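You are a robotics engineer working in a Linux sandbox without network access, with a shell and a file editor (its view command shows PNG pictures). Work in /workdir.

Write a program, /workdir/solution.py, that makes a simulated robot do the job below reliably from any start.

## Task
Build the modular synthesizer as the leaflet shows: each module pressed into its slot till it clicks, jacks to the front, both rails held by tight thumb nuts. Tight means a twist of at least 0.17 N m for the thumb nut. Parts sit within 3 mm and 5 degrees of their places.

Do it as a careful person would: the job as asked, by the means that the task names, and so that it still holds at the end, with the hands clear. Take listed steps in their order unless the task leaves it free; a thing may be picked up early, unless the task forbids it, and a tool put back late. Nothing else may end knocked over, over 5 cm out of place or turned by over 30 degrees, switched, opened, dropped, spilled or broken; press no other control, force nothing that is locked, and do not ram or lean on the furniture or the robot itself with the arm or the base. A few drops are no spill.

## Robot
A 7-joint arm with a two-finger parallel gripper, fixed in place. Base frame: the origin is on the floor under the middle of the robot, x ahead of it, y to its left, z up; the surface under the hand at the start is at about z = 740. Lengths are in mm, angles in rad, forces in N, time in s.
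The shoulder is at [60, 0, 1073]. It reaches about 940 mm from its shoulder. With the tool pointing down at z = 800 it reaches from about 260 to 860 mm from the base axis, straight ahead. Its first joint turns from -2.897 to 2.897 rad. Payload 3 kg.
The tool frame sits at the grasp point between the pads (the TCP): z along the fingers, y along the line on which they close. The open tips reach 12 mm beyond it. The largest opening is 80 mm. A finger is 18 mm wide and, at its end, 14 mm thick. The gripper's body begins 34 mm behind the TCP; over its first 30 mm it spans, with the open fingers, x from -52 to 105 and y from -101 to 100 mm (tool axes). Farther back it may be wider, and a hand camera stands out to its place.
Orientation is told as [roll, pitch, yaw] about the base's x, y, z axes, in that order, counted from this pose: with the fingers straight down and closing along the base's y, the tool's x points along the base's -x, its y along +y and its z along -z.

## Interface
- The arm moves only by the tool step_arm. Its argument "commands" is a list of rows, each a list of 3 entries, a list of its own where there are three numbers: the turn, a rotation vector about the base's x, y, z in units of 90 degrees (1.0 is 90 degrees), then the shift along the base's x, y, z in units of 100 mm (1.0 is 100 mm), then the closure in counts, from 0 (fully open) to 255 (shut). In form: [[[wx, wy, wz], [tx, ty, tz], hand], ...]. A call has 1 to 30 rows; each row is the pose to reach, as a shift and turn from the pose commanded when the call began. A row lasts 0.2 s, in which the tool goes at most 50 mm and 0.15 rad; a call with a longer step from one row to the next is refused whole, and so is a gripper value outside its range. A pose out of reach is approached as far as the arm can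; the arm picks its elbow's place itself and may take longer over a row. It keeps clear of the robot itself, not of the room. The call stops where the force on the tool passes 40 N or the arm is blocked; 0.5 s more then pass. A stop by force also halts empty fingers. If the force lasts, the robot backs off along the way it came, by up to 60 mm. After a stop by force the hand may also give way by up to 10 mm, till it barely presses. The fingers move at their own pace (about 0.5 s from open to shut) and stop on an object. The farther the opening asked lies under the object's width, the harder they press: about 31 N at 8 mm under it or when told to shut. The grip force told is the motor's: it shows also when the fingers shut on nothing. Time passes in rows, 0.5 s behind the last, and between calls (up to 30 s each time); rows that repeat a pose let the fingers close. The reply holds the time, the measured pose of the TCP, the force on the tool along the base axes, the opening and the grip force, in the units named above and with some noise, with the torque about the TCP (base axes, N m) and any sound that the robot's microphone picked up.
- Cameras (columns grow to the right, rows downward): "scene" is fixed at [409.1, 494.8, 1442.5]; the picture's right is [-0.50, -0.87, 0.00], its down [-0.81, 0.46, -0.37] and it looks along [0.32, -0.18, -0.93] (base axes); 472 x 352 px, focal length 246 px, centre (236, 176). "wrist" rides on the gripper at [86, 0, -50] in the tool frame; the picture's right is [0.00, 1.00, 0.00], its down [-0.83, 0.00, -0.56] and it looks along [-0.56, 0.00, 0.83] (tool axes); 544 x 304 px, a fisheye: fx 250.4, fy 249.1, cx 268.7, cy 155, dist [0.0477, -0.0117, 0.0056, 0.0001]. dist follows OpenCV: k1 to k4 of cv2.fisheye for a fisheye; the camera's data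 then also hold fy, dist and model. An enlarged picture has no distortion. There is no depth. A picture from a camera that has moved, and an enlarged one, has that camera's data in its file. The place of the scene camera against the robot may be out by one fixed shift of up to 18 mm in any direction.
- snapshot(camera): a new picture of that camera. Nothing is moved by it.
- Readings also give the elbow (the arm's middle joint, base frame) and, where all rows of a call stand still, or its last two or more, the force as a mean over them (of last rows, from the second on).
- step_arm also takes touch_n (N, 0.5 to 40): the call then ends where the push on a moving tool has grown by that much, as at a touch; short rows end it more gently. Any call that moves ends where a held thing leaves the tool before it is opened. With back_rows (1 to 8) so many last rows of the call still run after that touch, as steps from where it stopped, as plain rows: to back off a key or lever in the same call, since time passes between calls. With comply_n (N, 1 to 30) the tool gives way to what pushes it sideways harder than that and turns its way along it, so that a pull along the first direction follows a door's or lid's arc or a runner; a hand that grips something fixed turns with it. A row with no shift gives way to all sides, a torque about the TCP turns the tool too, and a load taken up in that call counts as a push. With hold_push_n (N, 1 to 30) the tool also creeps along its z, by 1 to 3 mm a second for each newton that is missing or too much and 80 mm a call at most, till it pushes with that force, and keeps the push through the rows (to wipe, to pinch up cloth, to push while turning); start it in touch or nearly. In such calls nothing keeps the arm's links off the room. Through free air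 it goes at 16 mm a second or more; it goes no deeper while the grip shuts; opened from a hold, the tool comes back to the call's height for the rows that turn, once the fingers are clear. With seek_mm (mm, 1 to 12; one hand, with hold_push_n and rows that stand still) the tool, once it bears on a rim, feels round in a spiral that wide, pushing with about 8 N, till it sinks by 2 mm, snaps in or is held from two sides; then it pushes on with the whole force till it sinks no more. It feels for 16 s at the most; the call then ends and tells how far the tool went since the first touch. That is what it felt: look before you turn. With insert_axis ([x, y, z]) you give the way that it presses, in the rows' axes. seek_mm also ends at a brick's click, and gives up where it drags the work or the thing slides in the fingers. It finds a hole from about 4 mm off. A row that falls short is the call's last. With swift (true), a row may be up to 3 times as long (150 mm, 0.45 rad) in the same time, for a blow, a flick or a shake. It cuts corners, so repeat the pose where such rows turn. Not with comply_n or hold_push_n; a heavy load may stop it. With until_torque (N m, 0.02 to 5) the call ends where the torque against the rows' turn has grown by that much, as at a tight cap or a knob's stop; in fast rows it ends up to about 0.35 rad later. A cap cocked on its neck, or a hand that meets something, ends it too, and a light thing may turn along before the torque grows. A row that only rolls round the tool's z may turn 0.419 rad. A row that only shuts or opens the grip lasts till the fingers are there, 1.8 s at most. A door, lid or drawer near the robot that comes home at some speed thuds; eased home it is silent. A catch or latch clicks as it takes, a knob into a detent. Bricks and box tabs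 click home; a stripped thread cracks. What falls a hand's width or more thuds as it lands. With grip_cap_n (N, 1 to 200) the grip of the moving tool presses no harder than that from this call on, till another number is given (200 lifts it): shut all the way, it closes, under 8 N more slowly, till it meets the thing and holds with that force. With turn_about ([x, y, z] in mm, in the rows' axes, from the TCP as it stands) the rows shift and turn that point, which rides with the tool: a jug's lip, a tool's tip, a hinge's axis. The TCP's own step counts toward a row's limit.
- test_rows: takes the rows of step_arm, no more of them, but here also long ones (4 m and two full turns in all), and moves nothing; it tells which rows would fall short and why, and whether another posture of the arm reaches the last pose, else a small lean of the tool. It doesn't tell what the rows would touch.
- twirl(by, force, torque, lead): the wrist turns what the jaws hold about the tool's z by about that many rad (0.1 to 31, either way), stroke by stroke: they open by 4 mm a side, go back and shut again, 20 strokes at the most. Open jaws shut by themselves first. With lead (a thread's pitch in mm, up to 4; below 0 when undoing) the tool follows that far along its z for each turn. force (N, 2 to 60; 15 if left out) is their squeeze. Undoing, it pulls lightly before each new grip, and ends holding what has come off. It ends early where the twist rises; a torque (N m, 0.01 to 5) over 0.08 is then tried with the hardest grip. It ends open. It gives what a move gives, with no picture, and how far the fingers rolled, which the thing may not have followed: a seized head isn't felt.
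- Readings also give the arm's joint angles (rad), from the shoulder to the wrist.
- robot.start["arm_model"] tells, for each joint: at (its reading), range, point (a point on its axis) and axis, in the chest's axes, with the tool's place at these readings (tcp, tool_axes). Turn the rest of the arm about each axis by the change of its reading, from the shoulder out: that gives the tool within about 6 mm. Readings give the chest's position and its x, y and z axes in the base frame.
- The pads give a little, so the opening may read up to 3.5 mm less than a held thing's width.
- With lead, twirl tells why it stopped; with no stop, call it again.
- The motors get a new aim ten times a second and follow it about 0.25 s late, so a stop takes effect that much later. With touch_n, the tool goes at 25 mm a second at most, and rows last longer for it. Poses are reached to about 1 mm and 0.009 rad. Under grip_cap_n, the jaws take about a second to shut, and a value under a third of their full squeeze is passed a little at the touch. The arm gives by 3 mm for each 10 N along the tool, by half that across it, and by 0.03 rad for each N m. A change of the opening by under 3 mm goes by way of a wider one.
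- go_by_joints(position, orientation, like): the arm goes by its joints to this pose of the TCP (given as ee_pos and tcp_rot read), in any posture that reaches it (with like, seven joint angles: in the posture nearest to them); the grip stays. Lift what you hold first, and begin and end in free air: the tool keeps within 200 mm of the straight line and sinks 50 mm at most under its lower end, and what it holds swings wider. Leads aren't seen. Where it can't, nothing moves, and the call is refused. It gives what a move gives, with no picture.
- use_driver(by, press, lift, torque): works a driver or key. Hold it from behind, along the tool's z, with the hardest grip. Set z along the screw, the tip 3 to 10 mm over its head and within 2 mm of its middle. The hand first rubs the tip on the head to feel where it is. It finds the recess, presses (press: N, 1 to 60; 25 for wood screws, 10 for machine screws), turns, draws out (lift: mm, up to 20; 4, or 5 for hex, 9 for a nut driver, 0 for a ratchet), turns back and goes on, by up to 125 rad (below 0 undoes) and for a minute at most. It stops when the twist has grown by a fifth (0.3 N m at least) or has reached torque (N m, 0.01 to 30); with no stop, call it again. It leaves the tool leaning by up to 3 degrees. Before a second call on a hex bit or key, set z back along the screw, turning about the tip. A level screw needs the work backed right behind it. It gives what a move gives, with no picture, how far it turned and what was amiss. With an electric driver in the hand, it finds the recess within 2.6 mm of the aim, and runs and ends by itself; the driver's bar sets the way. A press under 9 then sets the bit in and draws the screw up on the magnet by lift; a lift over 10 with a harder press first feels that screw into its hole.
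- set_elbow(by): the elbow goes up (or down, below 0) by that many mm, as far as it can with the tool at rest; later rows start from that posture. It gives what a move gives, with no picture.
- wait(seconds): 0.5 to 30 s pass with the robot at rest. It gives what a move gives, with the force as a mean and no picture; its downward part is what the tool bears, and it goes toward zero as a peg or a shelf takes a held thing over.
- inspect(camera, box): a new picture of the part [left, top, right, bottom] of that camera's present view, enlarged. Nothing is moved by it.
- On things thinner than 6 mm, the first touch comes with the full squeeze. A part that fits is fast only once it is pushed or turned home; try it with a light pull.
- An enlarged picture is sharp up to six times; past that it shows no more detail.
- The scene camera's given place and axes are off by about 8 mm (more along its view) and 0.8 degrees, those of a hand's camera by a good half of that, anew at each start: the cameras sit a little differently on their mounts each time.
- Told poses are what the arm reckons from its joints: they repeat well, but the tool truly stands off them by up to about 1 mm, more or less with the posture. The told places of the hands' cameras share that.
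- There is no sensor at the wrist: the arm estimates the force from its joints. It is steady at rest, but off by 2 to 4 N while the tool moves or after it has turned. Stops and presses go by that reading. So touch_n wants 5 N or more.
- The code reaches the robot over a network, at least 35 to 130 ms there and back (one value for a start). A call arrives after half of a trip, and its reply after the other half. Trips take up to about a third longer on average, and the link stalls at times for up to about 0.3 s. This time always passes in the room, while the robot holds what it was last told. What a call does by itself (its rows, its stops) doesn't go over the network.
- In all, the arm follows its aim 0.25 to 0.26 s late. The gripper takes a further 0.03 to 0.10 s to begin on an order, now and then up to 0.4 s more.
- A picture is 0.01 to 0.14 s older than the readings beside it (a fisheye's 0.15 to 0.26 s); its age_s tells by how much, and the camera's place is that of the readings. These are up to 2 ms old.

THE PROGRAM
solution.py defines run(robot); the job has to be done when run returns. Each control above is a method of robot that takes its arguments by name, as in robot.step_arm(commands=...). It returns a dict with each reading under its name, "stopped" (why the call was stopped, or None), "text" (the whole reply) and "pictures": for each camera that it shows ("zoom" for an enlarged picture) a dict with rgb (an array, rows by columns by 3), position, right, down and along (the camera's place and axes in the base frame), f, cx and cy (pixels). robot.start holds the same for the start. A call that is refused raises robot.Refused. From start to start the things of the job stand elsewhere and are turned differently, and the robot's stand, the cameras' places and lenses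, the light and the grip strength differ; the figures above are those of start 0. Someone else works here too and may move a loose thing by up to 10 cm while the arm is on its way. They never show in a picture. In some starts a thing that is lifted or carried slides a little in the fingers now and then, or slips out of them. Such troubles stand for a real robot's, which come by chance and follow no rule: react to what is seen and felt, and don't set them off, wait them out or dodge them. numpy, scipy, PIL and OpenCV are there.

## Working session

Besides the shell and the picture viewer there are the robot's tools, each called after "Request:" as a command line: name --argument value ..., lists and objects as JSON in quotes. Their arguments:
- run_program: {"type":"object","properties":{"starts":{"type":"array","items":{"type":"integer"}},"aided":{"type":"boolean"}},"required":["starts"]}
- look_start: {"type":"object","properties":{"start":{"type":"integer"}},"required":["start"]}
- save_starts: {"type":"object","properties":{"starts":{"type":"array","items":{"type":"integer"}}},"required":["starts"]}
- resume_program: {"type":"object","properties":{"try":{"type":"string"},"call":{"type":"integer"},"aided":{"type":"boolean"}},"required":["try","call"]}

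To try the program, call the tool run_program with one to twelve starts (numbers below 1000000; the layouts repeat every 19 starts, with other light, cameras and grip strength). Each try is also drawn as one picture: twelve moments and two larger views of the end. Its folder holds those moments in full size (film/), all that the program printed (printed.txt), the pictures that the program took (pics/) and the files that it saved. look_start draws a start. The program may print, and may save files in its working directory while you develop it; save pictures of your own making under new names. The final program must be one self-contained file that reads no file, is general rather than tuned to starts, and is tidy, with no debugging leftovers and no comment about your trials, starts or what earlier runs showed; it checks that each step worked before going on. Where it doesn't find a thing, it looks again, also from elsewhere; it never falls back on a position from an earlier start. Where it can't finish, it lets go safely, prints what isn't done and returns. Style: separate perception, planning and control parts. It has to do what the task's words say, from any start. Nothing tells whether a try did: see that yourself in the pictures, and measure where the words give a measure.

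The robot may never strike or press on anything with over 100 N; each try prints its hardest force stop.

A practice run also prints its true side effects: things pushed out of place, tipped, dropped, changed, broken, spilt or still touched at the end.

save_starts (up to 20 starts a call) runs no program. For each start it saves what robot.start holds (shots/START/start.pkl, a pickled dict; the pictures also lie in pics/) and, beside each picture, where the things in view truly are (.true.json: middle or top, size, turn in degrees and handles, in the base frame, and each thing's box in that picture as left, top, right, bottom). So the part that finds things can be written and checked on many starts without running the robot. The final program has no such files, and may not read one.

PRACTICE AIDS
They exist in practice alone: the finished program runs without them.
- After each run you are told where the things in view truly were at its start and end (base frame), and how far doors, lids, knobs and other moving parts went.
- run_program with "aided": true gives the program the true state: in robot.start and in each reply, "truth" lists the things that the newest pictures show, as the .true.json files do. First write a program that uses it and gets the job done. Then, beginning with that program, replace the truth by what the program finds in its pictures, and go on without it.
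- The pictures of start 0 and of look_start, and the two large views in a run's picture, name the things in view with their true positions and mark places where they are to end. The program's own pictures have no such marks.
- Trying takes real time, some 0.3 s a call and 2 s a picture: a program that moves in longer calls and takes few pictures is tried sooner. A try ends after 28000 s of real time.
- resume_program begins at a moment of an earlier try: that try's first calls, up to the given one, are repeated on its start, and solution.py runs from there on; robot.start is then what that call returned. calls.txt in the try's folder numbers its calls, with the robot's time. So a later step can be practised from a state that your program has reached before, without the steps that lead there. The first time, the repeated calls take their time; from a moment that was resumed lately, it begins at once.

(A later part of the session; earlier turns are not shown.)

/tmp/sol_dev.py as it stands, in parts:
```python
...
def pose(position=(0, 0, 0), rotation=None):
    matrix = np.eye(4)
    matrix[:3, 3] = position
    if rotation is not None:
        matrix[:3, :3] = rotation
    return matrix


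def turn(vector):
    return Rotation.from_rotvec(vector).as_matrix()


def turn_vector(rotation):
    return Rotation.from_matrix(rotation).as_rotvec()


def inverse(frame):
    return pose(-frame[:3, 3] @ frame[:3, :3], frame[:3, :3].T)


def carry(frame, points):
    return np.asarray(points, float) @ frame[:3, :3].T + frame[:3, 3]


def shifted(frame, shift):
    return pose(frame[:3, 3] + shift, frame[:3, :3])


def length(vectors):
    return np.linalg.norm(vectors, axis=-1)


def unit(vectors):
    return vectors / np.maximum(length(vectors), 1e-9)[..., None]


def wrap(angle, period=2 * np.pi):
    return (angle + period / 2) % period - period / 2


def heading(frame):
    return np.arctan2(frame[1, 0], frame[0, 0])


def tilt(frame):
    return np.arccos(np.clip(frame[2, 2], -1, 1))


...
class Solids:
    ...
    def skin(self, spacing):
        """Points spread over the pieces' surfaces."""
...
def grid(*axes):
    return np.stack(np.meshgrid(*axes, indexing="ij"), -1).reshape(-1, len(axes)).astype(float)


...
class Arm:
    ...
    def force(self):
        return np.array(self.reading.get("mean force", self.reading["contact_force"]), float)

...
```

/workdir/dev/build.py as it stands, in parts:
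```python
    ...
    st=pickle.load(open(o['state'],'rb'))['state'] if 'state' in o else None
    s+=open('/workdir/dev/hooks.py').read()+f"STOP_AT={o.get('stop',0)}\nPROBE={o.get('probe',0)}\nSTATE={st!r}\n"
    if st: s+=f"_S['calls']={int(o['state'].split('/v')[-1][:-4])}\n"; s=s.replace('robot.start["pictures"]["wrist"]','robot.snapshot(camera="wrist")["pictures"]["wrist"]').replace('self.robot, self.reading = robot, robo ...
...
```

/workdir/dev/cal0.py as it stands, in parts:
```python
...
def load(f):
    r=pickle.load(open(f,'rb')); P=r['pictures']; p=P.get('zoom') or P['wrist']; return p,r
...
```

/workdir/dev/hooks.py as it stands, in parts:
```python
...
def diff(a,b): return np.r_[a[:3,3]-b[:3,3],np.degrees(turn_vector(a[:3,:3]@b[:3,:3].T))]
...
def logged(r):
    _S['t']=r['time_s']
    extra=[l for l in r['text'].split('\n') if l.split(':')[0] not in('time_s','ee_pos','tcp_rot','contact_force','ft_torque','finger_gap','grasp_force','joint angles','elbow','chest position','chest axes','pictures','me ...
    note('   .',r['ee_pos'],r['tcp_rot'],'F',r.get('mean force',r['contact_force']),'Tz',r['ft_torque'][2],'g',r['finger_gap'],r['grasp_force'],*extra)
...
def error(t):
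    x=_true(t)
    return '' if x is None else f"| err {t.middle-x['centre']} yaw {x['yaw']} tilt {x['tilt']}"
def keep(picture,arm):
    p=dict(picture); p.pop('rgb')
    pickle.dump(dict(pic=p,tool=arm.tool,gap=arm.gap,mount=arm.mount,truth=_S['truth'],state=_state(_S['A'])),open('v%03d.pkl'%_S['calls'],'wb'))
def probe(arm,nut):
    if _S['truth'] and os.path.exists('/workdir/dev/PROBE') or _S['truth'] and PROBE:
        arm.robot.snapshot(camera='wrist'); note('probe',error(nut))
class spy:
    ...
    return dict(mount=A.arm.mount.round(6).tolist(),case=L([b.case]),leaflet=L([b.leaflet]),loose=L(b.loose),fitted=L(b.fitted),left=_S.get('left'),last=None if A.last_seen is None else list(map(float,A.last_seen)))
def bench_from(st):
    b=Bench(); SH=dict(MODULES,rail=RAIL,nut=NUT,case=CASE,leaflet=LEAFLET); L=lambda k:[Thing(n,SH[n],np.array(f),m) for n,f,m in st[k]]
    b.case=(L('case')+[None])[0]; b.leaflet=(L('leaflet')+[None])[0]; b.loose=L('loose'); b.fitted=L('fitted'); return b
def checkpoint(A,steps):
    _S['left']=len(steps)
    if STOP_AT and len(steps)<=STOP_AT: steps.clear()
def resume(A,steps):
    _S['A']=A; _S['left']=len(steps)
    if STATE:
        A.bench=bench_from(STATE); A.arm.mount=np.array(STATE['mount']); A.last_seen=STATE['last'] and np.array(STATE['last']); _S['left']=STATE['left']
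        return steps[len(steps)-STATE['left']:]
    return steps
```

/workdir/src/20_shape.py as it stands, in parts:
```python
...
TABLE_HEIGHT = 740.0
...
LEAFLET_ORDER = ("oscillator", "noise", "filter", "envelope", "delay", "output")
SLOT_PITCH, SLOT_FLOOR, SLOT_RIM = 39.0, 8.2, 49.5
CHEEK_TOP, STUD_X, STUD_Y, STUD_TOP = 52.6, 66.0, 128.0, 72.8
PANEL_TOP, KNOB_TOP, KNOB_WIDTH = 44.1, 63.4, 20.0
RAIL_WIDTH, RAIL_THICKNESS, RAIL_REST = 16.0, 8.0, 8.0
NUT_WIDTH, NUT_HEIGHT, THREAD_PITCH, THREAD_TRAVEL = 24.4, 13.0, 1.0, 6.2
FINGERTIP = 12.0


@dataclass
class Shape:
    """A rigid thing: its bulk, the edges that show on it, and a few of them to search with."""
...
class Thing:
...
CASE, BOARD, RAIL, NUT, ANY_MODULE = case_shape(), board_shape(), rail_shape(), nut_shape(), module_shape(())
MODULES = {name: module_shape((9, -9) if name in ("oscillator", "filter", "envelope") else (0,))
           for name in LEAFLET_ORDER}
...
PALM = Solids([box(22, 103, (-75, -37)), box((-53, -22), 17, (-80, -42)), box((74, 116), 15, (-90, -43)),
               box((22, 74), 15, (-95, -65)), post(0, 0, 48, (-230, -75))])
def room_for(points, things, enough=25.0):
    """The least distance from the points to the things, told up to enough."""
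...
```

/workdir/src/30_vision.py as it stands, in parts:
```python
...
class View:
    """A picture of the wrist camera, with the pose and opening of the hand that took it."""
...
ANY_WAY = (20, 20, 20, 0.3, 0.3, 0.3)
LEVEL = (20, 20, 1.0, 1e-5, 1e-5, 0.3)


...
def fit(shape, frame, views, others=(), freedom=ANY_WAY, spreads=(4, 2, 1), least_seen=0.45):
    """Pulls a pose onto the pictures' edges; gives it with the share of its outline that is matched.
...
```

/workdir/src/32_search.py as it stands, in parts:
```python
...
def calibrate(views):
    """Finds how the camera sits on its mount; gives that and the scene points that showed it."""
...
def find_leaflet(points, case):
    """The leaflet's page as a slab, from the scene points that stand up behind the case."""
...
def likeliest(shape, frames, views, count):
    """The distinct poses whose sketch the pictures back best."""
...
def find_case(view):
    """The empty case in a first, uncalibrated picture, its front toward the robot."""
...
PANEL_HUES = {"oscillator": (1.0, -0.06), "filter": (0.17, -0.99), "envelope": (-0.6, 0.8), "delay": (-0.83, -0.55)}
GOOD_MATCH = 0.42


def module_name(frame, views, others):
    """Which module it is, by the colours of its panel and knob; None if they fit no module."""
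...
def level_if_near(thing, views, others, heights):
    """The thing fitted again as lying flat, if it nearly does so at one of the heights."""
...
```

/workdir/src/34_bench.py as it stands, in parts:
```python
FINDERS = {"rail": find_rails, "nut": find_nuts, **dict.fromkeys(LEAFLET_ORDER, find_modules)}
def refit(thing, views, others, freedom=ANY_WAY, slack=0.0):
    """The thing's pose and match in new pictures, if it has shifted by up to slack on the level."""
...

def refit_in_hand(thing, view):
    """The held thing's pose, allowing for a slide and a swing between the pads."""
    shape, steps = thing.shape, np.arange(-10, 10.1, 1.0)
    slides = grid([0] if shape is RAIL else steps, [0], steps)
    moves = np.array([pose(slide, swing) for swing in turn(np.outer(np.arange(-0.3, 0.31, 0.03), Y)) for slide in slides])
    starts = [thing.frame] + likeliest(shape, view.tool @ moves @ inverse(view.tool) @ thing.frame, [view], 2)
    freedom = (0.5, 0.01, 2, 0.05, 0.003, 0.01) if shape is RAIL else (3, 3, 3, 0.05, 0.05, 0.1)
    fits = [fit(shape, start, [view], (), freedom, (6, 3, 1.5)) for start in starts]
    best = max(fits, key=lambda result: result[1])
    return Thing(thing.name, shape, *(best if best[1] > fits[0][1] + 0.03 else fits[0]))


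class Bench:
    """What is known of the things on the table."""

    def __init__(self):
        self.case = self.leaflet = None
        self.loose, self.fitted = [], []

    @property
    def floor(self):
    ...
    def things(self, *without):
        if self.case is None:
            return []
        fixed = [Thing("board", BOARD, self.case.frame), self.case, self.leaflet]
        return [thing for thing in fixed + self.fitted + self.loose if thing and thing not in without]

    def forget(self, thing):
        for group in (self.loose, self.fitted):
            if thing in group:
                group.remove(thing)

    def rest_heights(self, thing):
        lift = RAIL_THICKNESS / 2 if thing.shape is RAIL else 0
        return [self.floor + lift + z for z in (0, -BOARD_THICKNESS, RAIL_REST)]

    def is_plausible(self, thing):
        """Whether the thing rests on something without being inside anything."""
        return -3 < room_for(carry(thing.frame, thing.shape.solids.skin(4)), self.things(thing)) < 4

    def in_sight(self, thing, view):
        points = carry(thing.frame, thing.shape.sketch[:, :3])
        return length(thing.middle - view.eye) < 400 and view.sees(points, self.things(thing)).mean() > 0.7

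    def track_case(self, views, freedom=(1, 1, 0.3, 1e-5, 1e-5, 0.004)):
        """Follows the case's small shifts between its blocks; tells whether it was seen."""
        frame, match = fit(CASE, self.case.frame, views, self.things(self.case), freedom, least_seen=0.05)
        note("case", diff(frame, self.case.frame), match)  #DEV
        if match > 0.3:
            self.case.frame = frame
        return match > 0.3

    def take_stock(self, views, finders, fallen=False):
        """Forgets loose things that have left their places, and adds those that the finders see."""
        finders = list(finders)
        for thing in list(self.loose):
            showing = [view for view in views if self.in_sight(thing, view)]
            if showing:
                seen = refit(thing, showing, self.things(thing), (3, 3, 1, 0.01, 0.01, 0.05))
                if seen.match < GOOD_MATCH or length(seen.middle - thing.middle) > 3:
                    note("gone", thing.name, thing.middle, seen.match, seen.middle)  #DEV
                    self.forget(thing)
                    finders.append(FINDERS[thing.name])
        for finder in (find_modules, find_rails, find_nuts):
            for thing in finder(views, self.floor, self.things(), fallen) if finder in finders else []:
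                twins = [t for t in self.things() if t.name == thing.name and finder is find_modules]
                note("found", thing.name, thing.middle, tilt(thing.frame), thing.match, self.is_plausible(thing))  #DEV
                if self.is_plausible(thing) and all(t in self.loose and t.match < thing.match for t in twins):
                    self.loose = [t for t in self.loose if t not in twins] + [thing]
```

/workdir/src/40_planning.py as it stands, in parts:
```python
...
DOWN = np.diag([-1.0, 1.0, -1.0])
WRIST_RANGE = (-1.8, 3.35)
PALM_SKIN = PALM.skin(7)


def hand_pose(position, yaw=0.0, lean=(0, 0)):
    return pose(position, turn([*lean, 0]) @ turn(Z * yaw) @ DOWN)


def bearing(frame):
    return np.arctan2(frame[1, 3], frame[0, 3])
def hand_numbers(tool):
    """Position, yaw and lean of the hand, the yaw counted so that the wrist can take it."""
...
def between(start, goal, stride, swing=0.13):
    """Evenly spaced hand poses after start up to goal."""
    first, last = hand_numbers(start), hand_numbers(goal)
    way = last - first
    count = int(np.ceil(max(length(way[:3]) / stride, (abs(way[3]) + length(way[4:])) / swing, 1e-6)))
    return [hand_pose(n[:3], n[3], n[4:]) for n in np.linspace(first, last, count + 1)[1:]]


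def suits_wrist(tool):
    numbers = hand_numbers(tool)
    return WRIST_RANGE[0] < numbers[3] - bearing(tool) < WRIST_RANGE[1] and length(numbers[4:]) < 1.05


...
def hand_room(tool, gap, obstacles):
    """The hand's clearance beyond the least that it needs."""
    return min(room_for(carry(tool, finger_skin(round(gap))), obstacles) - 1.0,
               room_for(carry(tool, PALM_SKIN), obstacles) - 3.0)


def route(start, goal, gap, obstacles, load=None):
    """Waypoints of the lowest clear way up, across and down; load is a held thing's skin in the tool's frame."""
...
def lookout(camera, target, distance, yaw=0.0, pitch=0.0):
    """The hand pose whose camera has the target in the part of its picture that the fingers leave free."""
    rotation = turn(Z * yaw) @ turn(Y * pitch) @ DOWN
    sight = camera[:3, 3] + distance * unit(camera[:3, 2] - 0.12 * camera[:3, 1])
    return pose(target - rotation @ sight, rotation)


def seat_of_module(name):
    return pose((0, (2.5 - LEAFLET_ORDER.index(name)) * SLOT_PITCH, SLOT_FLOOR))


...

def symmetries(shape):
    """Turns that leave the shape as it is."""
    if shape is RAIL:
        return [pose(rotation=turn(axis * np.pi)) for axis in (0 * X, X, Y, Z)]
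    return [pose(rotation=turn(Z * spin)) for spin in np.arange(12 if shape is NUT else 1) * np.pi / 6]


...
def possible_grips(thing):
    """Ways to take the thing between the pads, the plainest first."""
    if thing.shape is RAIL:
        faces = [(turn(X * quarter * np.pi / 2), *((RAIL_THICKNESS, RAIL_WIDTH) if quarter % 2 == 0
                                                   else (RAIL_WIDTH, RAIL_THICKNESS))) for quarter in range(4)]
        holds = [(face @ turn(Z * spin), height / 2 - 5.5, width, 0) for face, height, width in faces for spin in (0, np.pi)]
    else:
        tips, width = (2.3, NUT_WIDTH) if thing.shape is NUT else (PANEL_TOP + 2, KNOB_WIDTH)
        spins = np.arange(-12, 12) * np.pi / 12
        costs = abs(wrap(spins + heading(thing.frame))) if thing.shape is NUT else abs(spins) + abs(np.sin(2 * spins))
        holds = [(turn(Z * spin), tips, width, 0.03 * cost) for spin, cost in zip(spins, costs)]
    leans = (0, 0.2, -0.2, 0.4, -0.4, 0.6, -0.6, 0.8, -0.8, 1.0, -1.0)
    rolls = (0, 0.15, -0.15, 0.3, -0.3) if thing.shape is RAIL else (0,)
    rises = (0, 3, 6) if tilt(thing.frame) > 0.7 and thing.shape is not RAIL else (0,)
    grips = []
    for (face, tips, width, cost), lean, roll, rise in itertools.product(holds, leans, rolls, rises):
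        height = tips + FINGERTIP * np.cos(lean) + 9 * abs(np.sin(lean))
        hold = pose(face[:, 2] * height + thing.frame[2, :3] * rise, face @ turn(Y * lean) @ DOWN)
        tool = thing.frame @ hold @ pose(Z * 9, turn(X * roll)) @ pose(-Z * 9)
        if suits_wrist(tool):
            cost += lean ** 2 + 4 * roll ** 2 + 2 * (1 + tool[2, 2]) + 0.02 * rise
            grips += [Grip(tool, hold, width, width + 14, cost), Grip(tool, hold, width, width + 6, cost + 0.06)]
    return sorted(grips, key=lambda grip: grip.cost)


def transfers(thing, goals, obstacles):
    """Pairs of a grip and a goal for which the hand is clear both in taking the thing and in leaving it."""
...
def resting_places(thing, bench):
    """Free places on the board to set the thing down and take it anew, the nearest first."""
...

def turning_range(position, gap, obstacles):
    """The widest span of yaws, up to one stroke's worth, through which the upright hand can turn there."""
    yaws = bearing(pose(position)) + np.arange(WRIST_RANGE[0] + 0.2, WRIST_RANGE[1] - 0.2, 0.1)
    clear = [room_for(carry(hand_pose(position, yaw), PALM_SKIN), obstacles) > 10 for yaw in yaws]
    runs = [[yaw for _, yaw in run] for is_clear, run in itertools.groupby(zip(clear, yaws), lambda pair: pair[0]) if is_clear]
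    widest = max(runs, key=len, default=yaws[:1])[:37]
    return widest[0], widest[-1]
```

```bash
cd /workdir && cp -r src /tmp/src_v1 && cat > src/50_control.py <<'EOF'


# ======================================================================== control

class Setback(Exception):
    """A step went wrong in a way that looking again and trying anew may mend."""


class Arm:
    """The robot's motions, senses and wrist camera."""

    MOST_ROWS = 22

    def __init__(self, robot):
        self.robot, self.reading = robot, robot.start
        self.aim, self.opening, self.holding = self.tool, self.gap, False
        self.mount, self.sounds = np.eye(4), set()
        view = View(robot.start["pictures"]["wrist"], self.tool, self.gap, self.mount)
        self.camera = inverse(self.tool) @ view.told
        middle, half = view.size // 2, view.size.min() // 2 - 5
        self.field = [int(edge) for edge in (*(middle - half), *(middle + half))]

    @property
    def tool(self):
        return pose(self.reading["ee_pos"], Rotation.from_euler("xyz", self.reading["tcp_rot"]).as_matrix() @ DOWN)

    @property
    def gap(self):
        return min(self.reading["finger_gap"], WIDEST_GAP)

    def row(self, shift=(0, 0, 0), rotation=(0, 0, 0), opening=None):
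        closure = round(255 * (1 - (self.opening if opening is None else opening) / WIDEST_GAP))
        return [(np.array(rotation) / (np.pi / 2)).tolist(), (np.array(shift) / 100).tolist(), max(int(closure), 0)]

    def rows_to(self, tools):
        aim = self.aim
        return [self.row(tool[:3, 3] - aim[:3, 3], turn_vector(tool[:3, :3] @ aim[:3, :3].T)) for tool in tools]

    def read(self, reading, goal=None):
        """Takes in the reply to a call that was to end at the goal, or wherever it felt its way to."""
        self.reading, stopped = reading, reading["stopped"] or ""
        if "row's line" in stopped and goal is not None:
            way = unit(goal[:3, 3] - self.aim[:3, 3])
            self.aim = shifted(goal, way * (way @ (self.tool[:3, 3] - goal[:3, 3])))
        else:
            self.aim = self.tool if stopped or goal is None else goal
        for heard in re.findall(r"heard:(.*)", reading["text"]):
            self.sounds.update(re.findall(r"\w+", heard))
        logged(reading)  #DEV
        if self.holding and (self.gap < 3 or "left the tool" in stopped):
            self.holding = False
            raise Setback("the part has slipped out of the fingers")

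    def step(self, rows, goal, **options):
        self.read(self.robot.step_arm(commands=rows, **options), goal)
        if self.reading["stopped"] and "touch_n" not in options:
            raise Setback(f"the arm was {self.reading['stopped']}")

    def is_at(self, goal, within):
        miss = inverse(goal) @ self.tool
        return length(miss[:3, 3]) < within and length(turn_vector(miss[:3, :3])) < within / 100

    def follow(self, waypoints, stride=45):
        """Goes through the waypoints in free air and checks that it got there."""
        for within in (1.8, 4):
            legs = [(a, b) for a, b in zip([self.aim] + waypoints, waypoints) if not np.allclose(a, b)]
            tools = [tool for start, end in legs for tool in between(start, end, stride) + [end]]
            for first in range(0, len(tools), self.MOST_ROWS):
                batch = tools[first:first + self.MOST_ROWS]
                self.step(self.rows_to(batch), batch[-1])
            if self.is_at(waypoints[-1], within):
                return
            if length(np.array(self.reading["contact_force"])) > 12:
                raise Setback("the hand met something on its way")
            note("RESYNC", diff(self.tool, self.aim))  #DEV
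            self.aim, waypoints = self.tool, waypoints[-1:]
        raise Setback("the arm fell short of its aim")

    def feel(self, goal, force):
        """Creeps toward the goal until it is there or meets that much force."""
        stride = max(4.0, length(goal[:3, 3] - self.aim[:3, 3]) / self.MOST_ROWS)
        self.step(self.rows_to(between(self.aim, goal, stride)), goal, touch_n=force)

    def seek(self):
        """Bears down lightly and feels round until the held thing sinks."""
        self.read(self.robot.step_arm(commands=[self.row()] * 3, hold_push_n=6, seek_mm=6, insert_axis=[0, 0, -1]))

    def push(self, depth):
        """Aims that much deeper than what the hand is touching, and eases off again."""
        self.step([self.row(-Z * depth * share) for share in (0.25, 0.5, 0.75, 1, 1, 1, 1, 0.5, 0, 0)], self.aim)

    def set_fingers(self, opening, **options):
        self.opening, self.holding = opening, False
        self.step([self.row()] * 2, self.aim, **options)

    def grasp(self, width):
        """Shuts the fingers; tells whether they hold something of about that width."""
        self.set_fingers(0, grip_cap_n=200)
        self.holding = abs(self.gap - width) < 3
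        return self.holding

    def can_reach(self, *goals):
        tools = [self.aim]
        for goal in goals:
            tools += between(tools[-1], goal, 250, 0.8)
        try:
            return "fall short" not in self.robot.test_rows(commands=self.rows_to(tools[1:]))["text"]
        except self.robot.Refused:
            return False

    def look(self, wide=False):
        if wide:
            picture = self.robot.snapshot(camera="wrist")["pictures"]["wrist"]
        else:
            picture = self.robot.inspect(camera="wrist", box=self.field)["pictures"]["zoom"]
        keep(picture, self)  #DEV
        return View(picture, self.tool, self.gap, self.mount)

    def stroke(self, angle, sink):
        """Shuts the fingers, turns clockwise while sinking, opens them and turns back."""
        shares = np.linspace(0, 1, int(np.ceil(angle / 0.35)) + 1)
        rows = [self.row(-Z * sink * share, -Z * angle * share, 0) for share in [*shares, 1]]
        rows += [self.row(-Z * sink, -Z * angle * share) for share in shares[::-1]]
        self.step(rows, shifted(self.aim, -Z * sink), grip_cap_n=NUT_GRIP)

    def twist(self, torque):
        """Turns what is between the fingers clockwise; tells whether the twist rose to the torque."""
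        self.read(self.robot.twirl(by=1.0, force=NUT_GRIP, torque=torque, lead=THREAD_PITCH))
        self.opening = self.gap
        return "rose to the torque" in self.reading["text"]
EOF
cat > src/60_task.py <<'EOF'


# ======================================================================== the job

class Scout:
    """Moves the hand about the bench and finds things with its camera."""

    def __init__(self, robot):
        self.arm, self.bench = Arm(robot), Bench()
        self.lost_at = None

    def go(self, goal, load=None):
        waypoints = route(self.arm.aim, goal, self.arm.gap, self.bench.things(), load)
        if waypoints is None:
            raise Setback("there is no clear way for the hand")
        self.arm.follow(waypoints, 45 if load is None else 25)

    def look_from(self, tools):
        """A picture from the first of the poses that is clear and in reach, as a list of one or none."""
        for tool in tools:
            if suits_wrist(tool) and hand_room(tool, self.arm.gap, self.bench.things()) > 12 and self.arm.can_reach(tool):
                self.go(tool)
                return [self.arm.look()]
        return []

    def look_at(self, target, distance, angles):
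        """Pictures of the target at these yaws and pitches, or as near to them as the arm gets."""
        if self.arm.opening < WIDEST_GAP:
            self.go(shifted(self.arm.aim, Z * max(0, self.bench.floor + 110 - self.arm.aim[2, 3])))
            self.arm.set_fingers(WIDEST_GAP)
        views = []
        for yaw, pitch in angles:
            views += self.look_from(lookout(self.arm.camera, target, distance + back, yaw, pitch - ease)
                                    for ease in (0, 0.15, 0.3, 0.5) for back in (0, 40, 80))
        return views

    def survey(self):
        """Finds the case, calibrates the camera on the scene and takes stock of the parts."""
        arm, bench = self.arm, self.bench
        arm.set_fingers(WIDEST_GAP)
        for x, y in itertools.product((540, 400, 660), (80, -220, 380)):
            arm.follow([hand_pose((x, y, TABLE_HEIGHT + 320), lean=(0, 0.2))])
            case = find_case(arm.look(wide=True))
            if case and case.match > GOOD_MATCH:
                break
        else:
            raise Setback("the case is not to be seen")
        views = []
        for position, yaw, pitch in SURVEY_POSES:
            views += self.look_from(case.frame @ pose(position - X * back, hand_rotation(yaw, pitch - back / 300))
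                                    for back in (0, 25, 50, 90))
        mount, points = calibrate(views)
        if mount is None:
            raise Setback("too little is in view to calibrate the camera")
        arm.mount = mount
        case = refit(case, views, (), UPRIGHT, 10)
        case.frame, case.match = fit(CASE, case.frame, views, (), UPRIGHT, (8, 4, 2, 1))
        note("survey", diff(mount, np.eye(4)), diff(case.frame, np.eye(4)), case.match)  #DEV
        if case.match < GOOD_MATCH:
            raise Setback("the case is not where it seemed to be")
        bench.case, bench.leaflet = case, find_leaflet(points, case)
        for view in (views[1], views[-1], views[0]):
            bench.take_stock([view], FINDERS.values())

    def confirm(self, thing):
        """Looks closely at a loose thing and updates its pose; tells whether it is there."""
        bench, flat = self.bench, tilt(thing.frame) < 0.01
        if thing.shape is RAIL:
            yaw = wrap(heading(thing.frame) + np.pi / 2, np.pi)
            angles = [(yaw, 0.3), (yaw + 0.8, 0), (yaw - 0.8, 0)]
            views = self.look_at(thing.middle + 45 * X * flat, 300, angles[:1] if flat else angles)
        else:
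            angles = [(0, 0.1), (0.9, 0), (-0.9, 0), (0, 0.5)]
            views = self.look_at(thing.middle, 185, angles[:1] if flat else angles)
        if not any(bench.in_sight(thing, view) for view in views):
            views += self.look_at(thing.middle, 220, [(0, 0.6), (1.5, 0.2), (-1.3, 0.2)])
        seen = views and recognise(thing, views, bench.things(thing), bench.rest_heights(thing))
        if not seen:
            return False
        thing.frame, thing.match = seen.frame, seen.match
        bench.take_stock(views, [])
        if thing.shape is RAIL:
            bench.track_case(views)
        return thing in bench.loose

    def search(self, name, spot, fallen):
        """Looks round a spot for things of that name; tells whether all of them are accounted for."""
        if not self.bench.has_all(name):
            angles = [(0, 0.4), (1.2, 0.15), (0, -0.05), (-1.1, 0.15)]
            views = self.look_at(np.r_[spot[:2], self.bench.floor + 20], 290, angles if fallen else angles[:1])
            if len(views) > fallen:
                self.bench.take_stock(views, [FINDERS[name]], fallen)
        return self.bench.has_all(name)

    def find(self, name, near):
        """A loose thing of that name, freshly seen; one that was lost comes first."""
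        bench, phantoms = self.bench, []
        spots = search_spots(bench.case, near if self.lost_at is None else self.lost_at)
        while True:
            if self.lost_at is not None:
                near, self.lost_at = self.lost_at, None
                if not self.search(name, near, False):
                    self.search(name, near, True)
            bench.loose = [t for t in bench.loose if sum(length(t.middle - place) < 8 for place in phantoms) < 2]
            known = [thing for thing in bench.loose if thing.name == name]
            if known and len(phantoms) < 8:
                thing = min(known, key=lambda t: length(t.middle - near) - 3 * t.middle[2])
                if self.confirm(thing):
                    return thing
                bench.forget(thing)
                phantoms.append(thing.middle)
                self.lost_at = thing.middle
            elif spots:
                self.search(name, *spots.pop(0))
            else:
                raise Setback(f"no {name} is to be seen")


class Handler(Scout):
    """Takes things up, carries them and leaves them in their seats."""

    def __init__(self, robot):
        super().__init__(robot)
        self.held = self.hold = None

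    def plan(self, thing, goals):
        for grip, goal in itertools.islice(transfers(thing, goals, self.bench.things(thing)), 40):
            end = goal @ grip.hold
            if self.arm.can_reach(grip.tool @ pose(-Z * 30), grip.tool, shifted(end, Z * 60), end):
                return grip, goal
        return None, None

    def take(self, thing, grip):
        arm, bench = self.arm, self.bench
        note("take", thing.name, hand_numbers(grip.tool), grip.opening, grip.cost)  #DEV
        arm.set_fingers(grip.opening)
        self.go(grip.tool @ pose(-Z * 30))
        bench.forget(thing)
        self.lost_at = thing.middle
        if not is_still_there(thing, arm.look(), bench.things()):
            raise Setback(f"the {thing.name} has been moved")
        arm.feel(grip.tool, 9)
        if not arm.is_at(grip.tool, 3):
            raise Setback(f"the fingers met something beside the {thing.name}")
        hold = inverse(thing.frame) @ arm.tool @ pose(-Y * (inverse(grip.tool) @ arm.tool)[1, 3])
        if not arm.grasp(grip.width):
            raise Setback(f"the {thing.name} does not sit right between the fingers")
        self.held, self.hold = thing, pose(hold[:3, 3], grip.hold[:3, :3])

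    def carry_over(self, goal, height):
        """Brings the held thing over the goal and sees how it sits in the fingers; gives that picture."""
        self.go(shifted(goal @ self.hold, Z * height), carry(inverse(self.hold), self.held.shape.solids.skin(4)))
        if self.held.shape is RAIL:
            return []
        view = self.arm.look()
        seen = refit_in_hand(self.in_hand(), view)
        note("held", seen.name, diff(seen.frame, self.in_hand().frame), seen.match, error(seen))  #DEV
        if seen.match > POOR_MATCH:
            self.hold = inverse(seen.frame) @ view.tool
        return [view]

    def in_hand(self):
        return Thing(self.held.name, self.held.shape, self.arm.tool @ inverse(self.hold))

    def height_over(self, goal):
        return self.in_hand().frame[2, 3] - goal[2, 3]

    def let_go(self, play):
        self.held.frame = self.in_hand().frame
        self.bench.loose.append(self.held)
        self.held = self.lost_at = None
        self.arm.set_fingers(self.arm.gap + play)
        self.arm.follow([self.arm.aim @ pose(-Z * 26)], 12)

    def set_down(self, goal):
        thing = self.held
        self.carry_over(goal, 15)
        self.arm.feel(shifted(goal @ self.hold, Z * 0.5), 7)
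        self.let_go(8)
        thing.frame = goal

    def insert(self, seat, way_round):
        """Lowers the held thing into its seat, feeling round where it catches, and lets it go."""
        arm, bench = self.arm, self.bench
        for _ in range(3):
            views = self.carry_over(bench.case.frame @ way_round, seat.depth + 9)
            bench.track_case(views, self.in_hand())
            goal = bench.case.frame @ way_round
            arm.feel(shifted(goal @ self.hold, Z * (seat.depth + 5)), 7)
            arm.feel(shifted(goal @ self.hold, Z * seat.release), 7)
            home = max(seat.release, 0) + 2.5
            for _ in range(2):
                if self.height_over(goal) > home:
                    note("SEEK", self.height_over(goal))  #DEV
                    arm.seek()
            height = self.height_over(goal)
            if height <= home:
                if height < seat.release - 2:
                    arm.feel(shifted(arm.tool, Z * (seat.release - height)), 15)
                return self.let_go(5)
            arm.feel(shifted(arm.tool, Z * (seat.depth + 18 - height)), 20)
        raise Setback(f"the {seat.name} does not go into its place")

    def bring(self, seat):
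        """Gets a loose thing into the seat, setting it down between whiles if it lies awkwardly."""
        for _ in range(4):
            goal = self.bench.case.frame @ seat.frame
            thing = self.find(seat.name, goal[:3, 3])
            if lies_at(thing, goal):
                return thing
            grip, goal = self.plan(thing, [self.bench.case.frame @ seat.frame])
            if grip:
                self.take(thing, grip)
                self.insert(seat, inverse(self.bench.case.frame) @ goal)
                return thing
            grip, goal = self.plan(thing, resting_places(thing, self.bench))
            if grip is None:
                self.bench.forget(thing)
                self.lost_at = thing.middle
                break
            self.take(thing, grip)
            self.set_down(goal)
        raise Setback(f"the hand cannot get at the {seat.name}")

    def put_back(self):
        """Sets the held thing down on a free place, or else where it was taken."""
        arm, thing = self.arm, self.held
        places = [place @ way for place in resting_places(thing, self.bench) for way in symmetries(thing.shape)]
        clear = (place for place in places if suits_wrist(place @ self.hold)
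                 and hand_room(place @ self.hold, arm.gap + 8, self.bench.things()) > -1
                 and arm.can_reach(place @ self.hold))
        self.set_down(next(clear, thing.frame))

    def withdraw(self):
        """Sets down what is held and brings the empty hand up into free air."""
        arm = self.arm
        if self.held and arm.holding:
            with contextlib.suppress(Setback):
                self.put_back()
        if self.held:
            self.held, self.lost_at = None, arm.tool[:3, 3]
        with contextlib.suppress(Setback):
            if arm.holding:
                arm.feel(shifted(arm.aim, Z * (self.bench.floor - arm.aim[2, 3])), 7)
        with contextlib.suppress(Setback):
            if arm.opening == 0:
                arm.set_fingers(arm.gap + 6)
            out = arm.tool @ pose(-Z * 20)
            arm.follow([out, shifted(out, Z * max(0, self.bench.floor + 170 - out[2, 3]))], 20)


class Assembler(Handler):
    """Builds the synthesizer step by step, checking each step and mending what goes wrong."""

    TRIES_PER_STEP = 9

    def count_as_fitted(self, thing, seat, views):
        """Checks that the pictures show the thing in its seat."""
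        bench = self.bench
        goal = bench.case.frame @ seat.frame
        bench.forget(thing)
        seen = views and refit(Thing(thing.name, thing.shape, goal), views, bench.things(), NEARBY)
        note("sits", thing.name, diff(seen.frame, goal), seen.match, error(seen))  #DEV
        if not seen or seen.match < POOR_MATCH or not lies_at(seen, goal):
            self.lost_at = goal[:3, 3]
            raise Setback(f"the {thing.name} does not lie in its place")
        bench.fitted.append(thing)

    def press(self, name):
        """Presses on a module's knob with shut fingers; gives how far it then stands over its seat."""
        arm, case = self.arm, self.bench.case
        knob = case.frame @ seat_of_module(name).frame @ pose(Z * (KNOB_TOP + FINGERTIP), DOWN)
        self.go(shifted(knob, Z * 12))
        if arm.opening:
            arm.set_fingers(0)
        arm.feel(shifted(knob, -Z * 6), 6)
        arm.push(5)
        height = arm.tool[2, 3] - knob[2, 3]
        note("pressed", name, height)  #DEV
        arm.follow([shifted(knob, Z * 30)], 15)
        return height

    def press_loosened_modules(self):
        """Presses all modules home again if one was heard to pop out of its catch."""
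        while "pop" in self.arm.sounds:
            heard, self.arm.sounds = self.arm.sounds, set()
            for thing in self.bench.fitted:
                if thing.name in MODULES:
                    self.press(thing.name)

    def fit_module(self, name):
        seat = seat_of_module(name)
        self.arm.sounds -= CLICKS
        module = self.bring(seat)
        if self.press(name) > 3.5 or not self.arm.sounds & CLICKS:
            raise Setback(f"the {name} has not clicked home")
        module.frame = self.bench.case.frame @ seat.frame
        views = self.look_at(module.middle, 180, [(heading(module.frame), 0)])
        self.count_as_fitted(module, seat, views)
        self.bench.track_case(views)

    def fit_rail(self, end):
        seat = seat_of_rail(end)
        rail = self.bring(seat)
        rail.frame = self.bench.case.frame @ seat.frame
        views = self.look_at(rail.middle, 290, [(heading(self.bench.case.frame), 0.1)])
        self.count_as_fitted(rail, seat, views)
        self.bench.track_case(views)

    def fit_nut(self, end, side):
        seat = seat_of_nut(end, side)
        nut = self.bring(seat)
        nut.frame = pose(nut.frame[:3, 3])
        self.count_as_fitted(nut, seat, [self.arm.look()])

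    def thread_left(self, nut, start):
        """How far the nut, seen from above, has yet to go down its stud."""
        view, others = self.arm.look(), self.bench.things(nut)
        fits = [fit(NUT, pose(start - Z * down), [view], others, NEARBY) for down in (0, 2, 4, 6)]
        frame, match = max(fits, key=lambda result: result[1])
        note("nut", frame[:3, 3] - start + Z * THREAD_TRAVEL, match, error(Thing("nut", NUT, frame)))  #DEV
        if match < POOR_MATCH:
            raise Setback("the nut is not on its stud")
        return frame[2, 3] - start[2] + THREAD_TRAVEL

    def tighten_nut(self, end, side):
        arm, bench = self.arm, self.bench
        stud = (bench.case.frame @ seat_of_nut(end, side).frame)[:3, 3]
        nut = min(bench.fitted, key=lambda thing: length(thing.frame[:3, 3] - stud))
        start, opening = nut.frame[:3, 3], NUT_WIDTH + 9
        lowest = start + Z * (FINGERTIP + 4 - THREAD_TRAVEL)
        low, high = turning_range(lowest, opening, bench.things(nut))
        lead, above = THREAD_PITCH * (high - low) / (2 * np.pi), hand_pose(lowest + Z * 24, high)
        self.go(above)
        left = self.thread_left(nut, start)
        for _ in range(3):
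            arm.set_fingers(opening)
            height = np.clip(left - 2, 0, THREAD_TRAVEL - 2)
            arm.feel(hand_pose(lowest + Z * height, high), 9)
            if arm.tool[2, 3] > lowest[2] + height + 2.5:
                raise Setback("the fingers met something beside the nut")
            for number in range(int(np.ceil((np.clip(left + 1, 0, THREAD_TRAVEL) + 0.3) / lead))):
                arm.stroke(high - low, np.clip(height - number * lead, 0, lead))
            probe(arm, nut)  #DEV
            tight = arm.twist(TIGHT_TORQUE)
            arm.follow([shifted(arm.aim, Z * 24), above], 12)
            left = self.thread_left(nut, start)
            if tight and left < THREAD_TRAVEL / 2:
                return
        raise Setback("the nut does not get tight")

    def steps(self):
        yield "finding the kit", self.survey
        for name in LEAFLET_ORDER:
            yield f"{name} module", functools.partial(self.fit_module, name)
        ends, sides = {1: "back", -1: "front"}, {1: "left", -1: "right"}
        for end in ends:
            yield f"{ends[end]} rail", functools.partial(self.fit_rail, end)
        for side, end in itertools.product(sides, ends):
            yield f"{ends[end]} {sides[side]} nut", functools.partial(self.fit_nut, end, side)
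            yield f"tightening the {ends[end]} {sides[side]} nut", functools.partial(self.tighten_nut, end, side)

    def attempt(self, title, step):
        for _ in range(self.TRIES_PER_STEP):
            note("=====", title)  #DEV
            try:
                step()
                return True
            except (Setback, self.arm.robot.Refused) as trouble:
                print(f"{title}: {trouble}")
                note("SETBACK", trouble)  #DEV
                if self.bench.case:
                    self.withdraw()
        return False

    def complete(self, title, step):
        """Does a step and presses home the modules that came loose in it; tells whether both worked."""
        return self.attempt(title, step) and ("pop" not in self.arm.sounds or self.attempt(title, self.press_again))


def run(robot):
    robot = spy(robot)  #DEV
    assembler = Assembler(robot)
    steps = list(assembler.steps())
    steps = resume(assembler, steps)  #DEV
    while steps and assembler.complete(*steps[0]):
        steps.pop(0)
        checkpoint(assembler, steps)  #DEV
    if assembler.bench.case:
        assembler.withdraw()
    print("Not done: " + ", ".join(title for title, _ in steps) if steps else "The synthesizer is built.")
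EOF
python3 - <<'EOF'
import re
def sub(f,a,b,n=1):
    s=open(f).read(); assert a in s,(f,a); open(f,'w').write(s.replace(a,b) if n==0 else s.replace(a,b,n))
f='/workdir/src/60_task.py'
s=open(f).read()
i=s.index('    def press_loosened_modules'); j=s.index('    def fit_module')
s=s[:i]+'''    def press_again(self):
        """Presses all fitted modules home, as one was heard to pop out of its catch."""
        self.arm.sounds.clear()
        for thing in self.bench.fitted:
            if thing.name in MODULES:
                self.press(thing.name)
        if "pop" in self.arm.sounds:
            raise Setback("a module has come loose again")

'''+s[j:]
open(f,'w').write(s)

f='/workdir/src/20_shape.py'
sub(f,'FINGERTIP = 12.0\n','''NUT_GRIP, TIGHT_TORQUE = 33, 0.2
FINGERTIP, WIDEST_GAP = 12.0, 80.0
KIT = {**dict.fromkeys(LEAFLET_ORDER, 1), "rail": 2, "nut": 4}
CLICKS = {"snap", "click"}
''')
f='/workdir/src/30_vision.py'
sub(f,'LEVEL = (20, 20, 1.0, 1e-5, 1e-5, 0.3)\n','''UPRIGHT = (20, 20, 20, 1e-5, 1e-5, 0.3)
LEVEL = (20, 20, 1.0, 1e-5, 1e-5, 0.3)
NEARBY = (1, 1, 1, 1e-5, 1e-5, 0.01)
GOOD_MATCH, POOR_MATCH = 0.42, 0.3
''')
sub('/workdir/src/32_search.py','GOOD_MATCH = 0.42\n','')
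f='/workdir/src/34_bench.py'
s=open(f).read()
i=s.index('def refit_in_hand'); j=s.index('class Bench')
s=s[:i]+'''def recognise(thing, views, others, heights):
    """The thing as close pictures show it, or None if they show no such thing there."""
    freedom = LEVEL if tilt(thing.frame) < 0.01 else ANY_WAY
    seen = refit(thing, views, others, freedom, 8)
    if thing.name in MODULES:
        turned = refit(Thing(thing.name, thing.shape, seen.frame @ HALF_TURN), views, others, freedom)
        note("turned", turned.match)  #DEV
        seen = max(seen, turned, key=lambda candidate: candidate.match)
    seen = level_if_near(seen, views, others, heights)
    note("confirm", thing.name, seen.middle, diff(seen.frame, thing.frame), seen.match, error(seen))  #DEV
    if seen.match < GOOD_MATCH or thing.name in MODULES and module_name(seen.frame, views, others) != thing.name:
        return None
    return seen


def is_still_there(thing, view, others):
    """Whether the part of the thing that a close picture shows is where it should be."""
    frame, match = fit(thing.shape, thing.frame, [view], others, (2, 2, 2, 0.02, 0.02, 0.02), (8, 4, 2), 0.02)
    note("still", diff(frame, thing.frame), match)  #DEV
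    return match == 0 or match > POOR_MATCH and length(frame[:3, 3] - thing.frame[:3, 3]) < 5


def refit_in_hand(thing, view):
    """The held thing's pose, allowing for a slide and a swing between the pads."""
    shape, steps = thing.shape, np.arange(-10, 10.1, 1.0)
    swings = turn(np.outer(np.arange(-0.3, 0.31, 0.03), Y))
    moves = np.array([pose(slide, swing) for swing in swings for slide in grid(steps, [0], steps)])
    starts = [thing.frame] + likeliest(shape, view.tool @ moves @ inverse(view.tool) @ thing.frame, [view], 2)
    fits = [fit(shape, start, [view], (), (3, 3, 3, 0.05, 0.05, 0.1), (6, 3, 1.5)) for start in starts]
    best = max(fits, key=lambda result: result[1])
    return Thing(thing.name, shape, *(best if best[1] > fits[0][1] + 0.03 else fits[0]))


'''+s[j:]
s=s.replace('''    def rest_heights(self''','''    def has_all(self, name):
        return sum(thing.name == name for thing in self.loose + self.fitted) >= KIT[name]

    def rest_heights(self''')
s=s.replace('''        return -3 < room_for(carry(thing.frame, thing.shape.solids.skin(4)), self.things(thing)) < 4
''','''        others, skin = self.things(thing), carry(thing.frame, thing.shape.solids.skin(4))
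        return -3 < room_for(skin, others) < 4 and room_for(thing.middle[None], others) > 0.5
''')
i=s.index('    def track_case'); j=s.index('    def take_stock')
s=s[:i]+'''    def track_case(self, views, *screens):
        """Follows the case's small shifts between its blocks."""
        if views:
            others = [*self.things(self.case), *screens]
            frame, match = fit(CASE, self.case.frame, views, others, (1, 1, 0.3, 1e-5, 1e-5, 0.004), least_seen=0.05)
            note("case", frame[:3, 3], diff(frame, self.case.frame), match)  #DEV
            if match > POOR_MATCH:
                self.case.frame = frame

'''+s[j:]
open(f,'w').write(s)

f='/workdir/src/40_planning.py'
s=open(f).read()
s=s.replace('''PALM_SKIN = PALM.skin(7)
''','''PALM_SKIN = PALM.skin(7)
SURVEY_POSES = (((-90, 0, 256), 0, 0.25), ((-40, 255, 200), 0, 0.25), ((-50, 130, 176), -0.7, 0),
                ((-30, 0, 176), 0, -0.3), ((-50, -130, 176), 0.7, 0), ((-40, -255, 200), 0, 0.25))


def hand_rotation(yaw, pitch):
    return turn(Z * yaw) @ turn(Y * pitch) @ DOWN
''')
s=s.replace("    rotation = turn(Z * yaw) @ turn(Y * pitch) @ DOWN\n","    rotation = hand_rotation(yaw, pitch)\n")
i=s.index('def seat_of_module'); j=s.index('def symmetries')
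s=s[:i]+'''def search_spots(case, near):
    """Where to look for a missing thing, and whether for a fallen one: the board first, then the table round it."""
    def nearest_first(spots):
        return sorted(carry(case.frame, spots), key=lambda spot: length(spot - near))

    board = grid((-10, -120), (265, -265, 0), [0])
    table = [*grid([-290], (0, 260, -260), [0]), *grid((-120, 80), (470, -470), [0]), *grid([130], (300, -300, 0), [0])]
    return [(spot, False) for spot in nearest_first(board)] + [(spot, True) for spot in nearest_first([*board, *table])]


@dataclass
class Seat:
    """A part's place in the case's frame; depth over it the part meets the case, and release over it is let go."""
    name: str
    frame: np.ndarray
    depth: float
    release: float


def seat_of_module(name):
    frame = pose((0, (2.5 - LEAFLET_ORDER.index(name)) * SLOT_PITCH, SLOT_FLOOR))
    return Seat(name, frame, SLOT_RIM - SLOT_FLOOR, 1.5)


def seat_of_rail(end):
    frame = pose((STUD_X * end, 0, CHEEK_TOP + RAIL_THICKNESS / 2), turn(Z * np.pi / 2))
    return Seat("rail", frame, STUD_TOP - CHEEK_TOP, 5.5)


def seat_of_nut(end, side):
    """Where the nut rests on the start of its thread."""
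    height = CHEEK_TOP + RAIL_THICKNESS + THREAD_TRAVEL
    return Seat("nut", pose((STUD_X * end, STUD_Y * side, height)), STUD_TOP - height, -4.0)


'''+s[j:]
s=s.replace('''@dataclass
class Grip:''','''def lies_at(thing, goal):
    """Whether the thing is at the goal, in any of the ways round that are alike."""
    misses = [inverse(goal @ way) @ thing.frame for way in symmetries(thing.shape)]
    spin = 0.3 if thing.shape is NUT else 0.04
    return any(length(miss[:3, 3]) < 4 and tilt(miss) < 0.1 and abs(heading(miss)) < spin for miss in misses)


@dataclass
class Grip:''')
s=s.replace("height / 2 - 5.5","height / 2 - 6.5").replace("(PANEL_TOP + 2, KNOB_WIDTH)","(PANEL_TOP + 5, KNOB_WIDTH)")
s=s.replace("rolls = (0, 0.15, -0.15, 0.3, -0.3)","rolls = (0, 0.04, -0.04, 0.15, -0.15, 0.3, -0.3)")
s=s.replace('''        tool = thing.frame @ hold @ pose(Z * 9, turn(X * roll)) @ pose(-Z * 9)
''','''        hold = hold @ pose(Z * 9, turn(X * roll)) @ pose(-Z * 9)
        tool = thing.frame @ hold
''')
s=s.replace("WRIST_RANGE[0] + 0.2, WRIST_RANGE[1] - 0.2","WRIST_RANGE[0] + 0.5, WRIST_RANGE[1] - 0.5").replace("[:37]","[:32]")
s=s.replace("def turning_range(position, gap, obstacles)","def turning_range(position, obstacles)")
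open(f,'w').write(s)
sub('/workdir/src/60_task.py','turning_range(lowest, opening, ','turning_range(lowest, ')
EOF
cat > dev/t6.py <<'EOF'
exec(open('/workdir/dev/env.py').read())
h=open('/workdir/dev/hooks.py').read(); exec(h[h.index('def bench_from'):h.index('def checkpoint')])
def note(*a): print(*a)
st=pickle.load(open('/workdir/runs/016_start27/v427.pkl','rb'))['state']; b=bench_from(st)
for rail in [t for t in b.loose if t.name=='rail']:
  for end in (1,-1):
    for g,goal in itertools.islice(transfers(rail,[b.case.frame@seat_of_rail(end).frame],b.things(rail)),2):
        print(rail.middle,end,hand_numbers(g.tool),g.opening,round(g.cost,2),hand_numbers(goal@g.hold))
rail=[t for t in b.loose if t.name=='rail' and t.middle[0]>590][0]
for g in possible_grips(rail)[:14]:
    print(hand_numbers(g.tool),g.opening,[(t.name,round(hand_room(g.tool,g.opening,[t]),1)) for t in b.things() if hand_room(g.tool,g.opening,[t])<1])
EOF
python3 dev/t6.py
```

```text
[558.19 -39.44 765.32] 1 [558.19 -39.44 776.37   1.57  -0.2    0.  ] 30.0 0.08 [797.55 -38.92 820.15   1.57  -0.2    0.  ]
[558.19 -39.44 765.32] 1 [558.19 -39.44 776.37   1.57  -0.2    0.  ] 30.0 0.08 [797.55 -38.92 820.15  -1.57   0.2   -0.  ]
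[558.19 -39.44 765.32] -1 [557.83 -39.44 774.81   1.57  -0.    -0.04] 30.0 0.01 [665.19 -38.67 818.59   1.57  -0.    -0.04]
[558.19 -39.44 765.32] -1 [558.55 -39.44 774.81   1.57   0.     0.04] 30.0 0.01 [665.19 -38.67 818.59  -1.57  -0.    -0.04]
[606.45 -39.59 765.25] 1 [605.1  -39.59 774.65   1.57  -0.    -0.15] 30.0 0.11 [798.89 -38.92 818.5   -1.57   0.     0.15]
[606.45 -39.59 765.25] 1 [605.1  -39.59 774.65  -1.57  -0.    -0.15] 30.0 0.11 [798.89 -38.92 818.5    1.57   0.     0.15]
[606.45 -39.59 765.25] -1 [606.09 -39.59 774.75   1.57  -0.    -0.04] 30.0 0.01 [665.19 -38.67 818.59   1.57  -0.    -0.04]
[606.45 -39.59 765.25] -1 [606.09 -39.59 774.75  -1.57  -0.    -0.04] 30.0 0.01 [665.19 -38.67 818.59  -1.57  -0.    -0.04]
[606.45 -39.59 774.75   1.57   0.    -0.  ] 30.0 [('filter', np.float64(0.2)), ('envelope', np.float64(0.3))]
[606.45 -39.59 774.75  -1.57   0.    -0.  ] 30.0 [('filter', np.float64(0.2)), ('envelope', np.float64(0.3))]
[606.09 -39.59 774.75   1.57  -0.    -0.04] 30.0 []
[606.81 -39.59 774.75   1.57   0.     0.04] 30.0 [('filter', np.float64(-2.9)), ('envelope', np.float64(-2.8))]
[606.81 -39.59 774.75  -1.57   0.     0.04] 30.0 [('filter', np.float64(-2.9)), ('envelope', np.float64(-2.8))]
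[606.09 -39.59 774.75  -1.57  -0.    -0.04] 30.0 []
[606.45 -39.59 774.75   1.57   0.    -0.  ] 22.0 [('filter', np.float64(0.2)), ('envelope', np.float64(0.3))]
[606.45 -39.59 774.75  -1.57   0.    -0.  ] 22.0 [('filter', np.float64(0.2)), ('envelope', np.float64(0.3))]
[606.09 -39.59 774.75   1.57  -0.    -0.04] 22.0 []
[606.81 -39.59 774.75   1.57   0.     0.04] 22.0 [('filter', np.float64(-2.9)), ('envelope', np.float64(-2.8))]
[606.81 -39.59 774.75  -1.57   0.     0.04] 22.0 [('filter', np.float64(-2.9)), ('envelope', np.float64(-2.8))]
[606.09 -39.59 774.75  -1.57  -0.    -0.04] 22.0 []
[606.45 -39.59 776.3    1.57  -0.2    0.  ] 30.0 [('filter', np.float64(-3.4))]
[606.45 -39.59 776.3    1.57   0.2   -0.  ] 30.0 [('envelope', np.float64(-3.3))]
```

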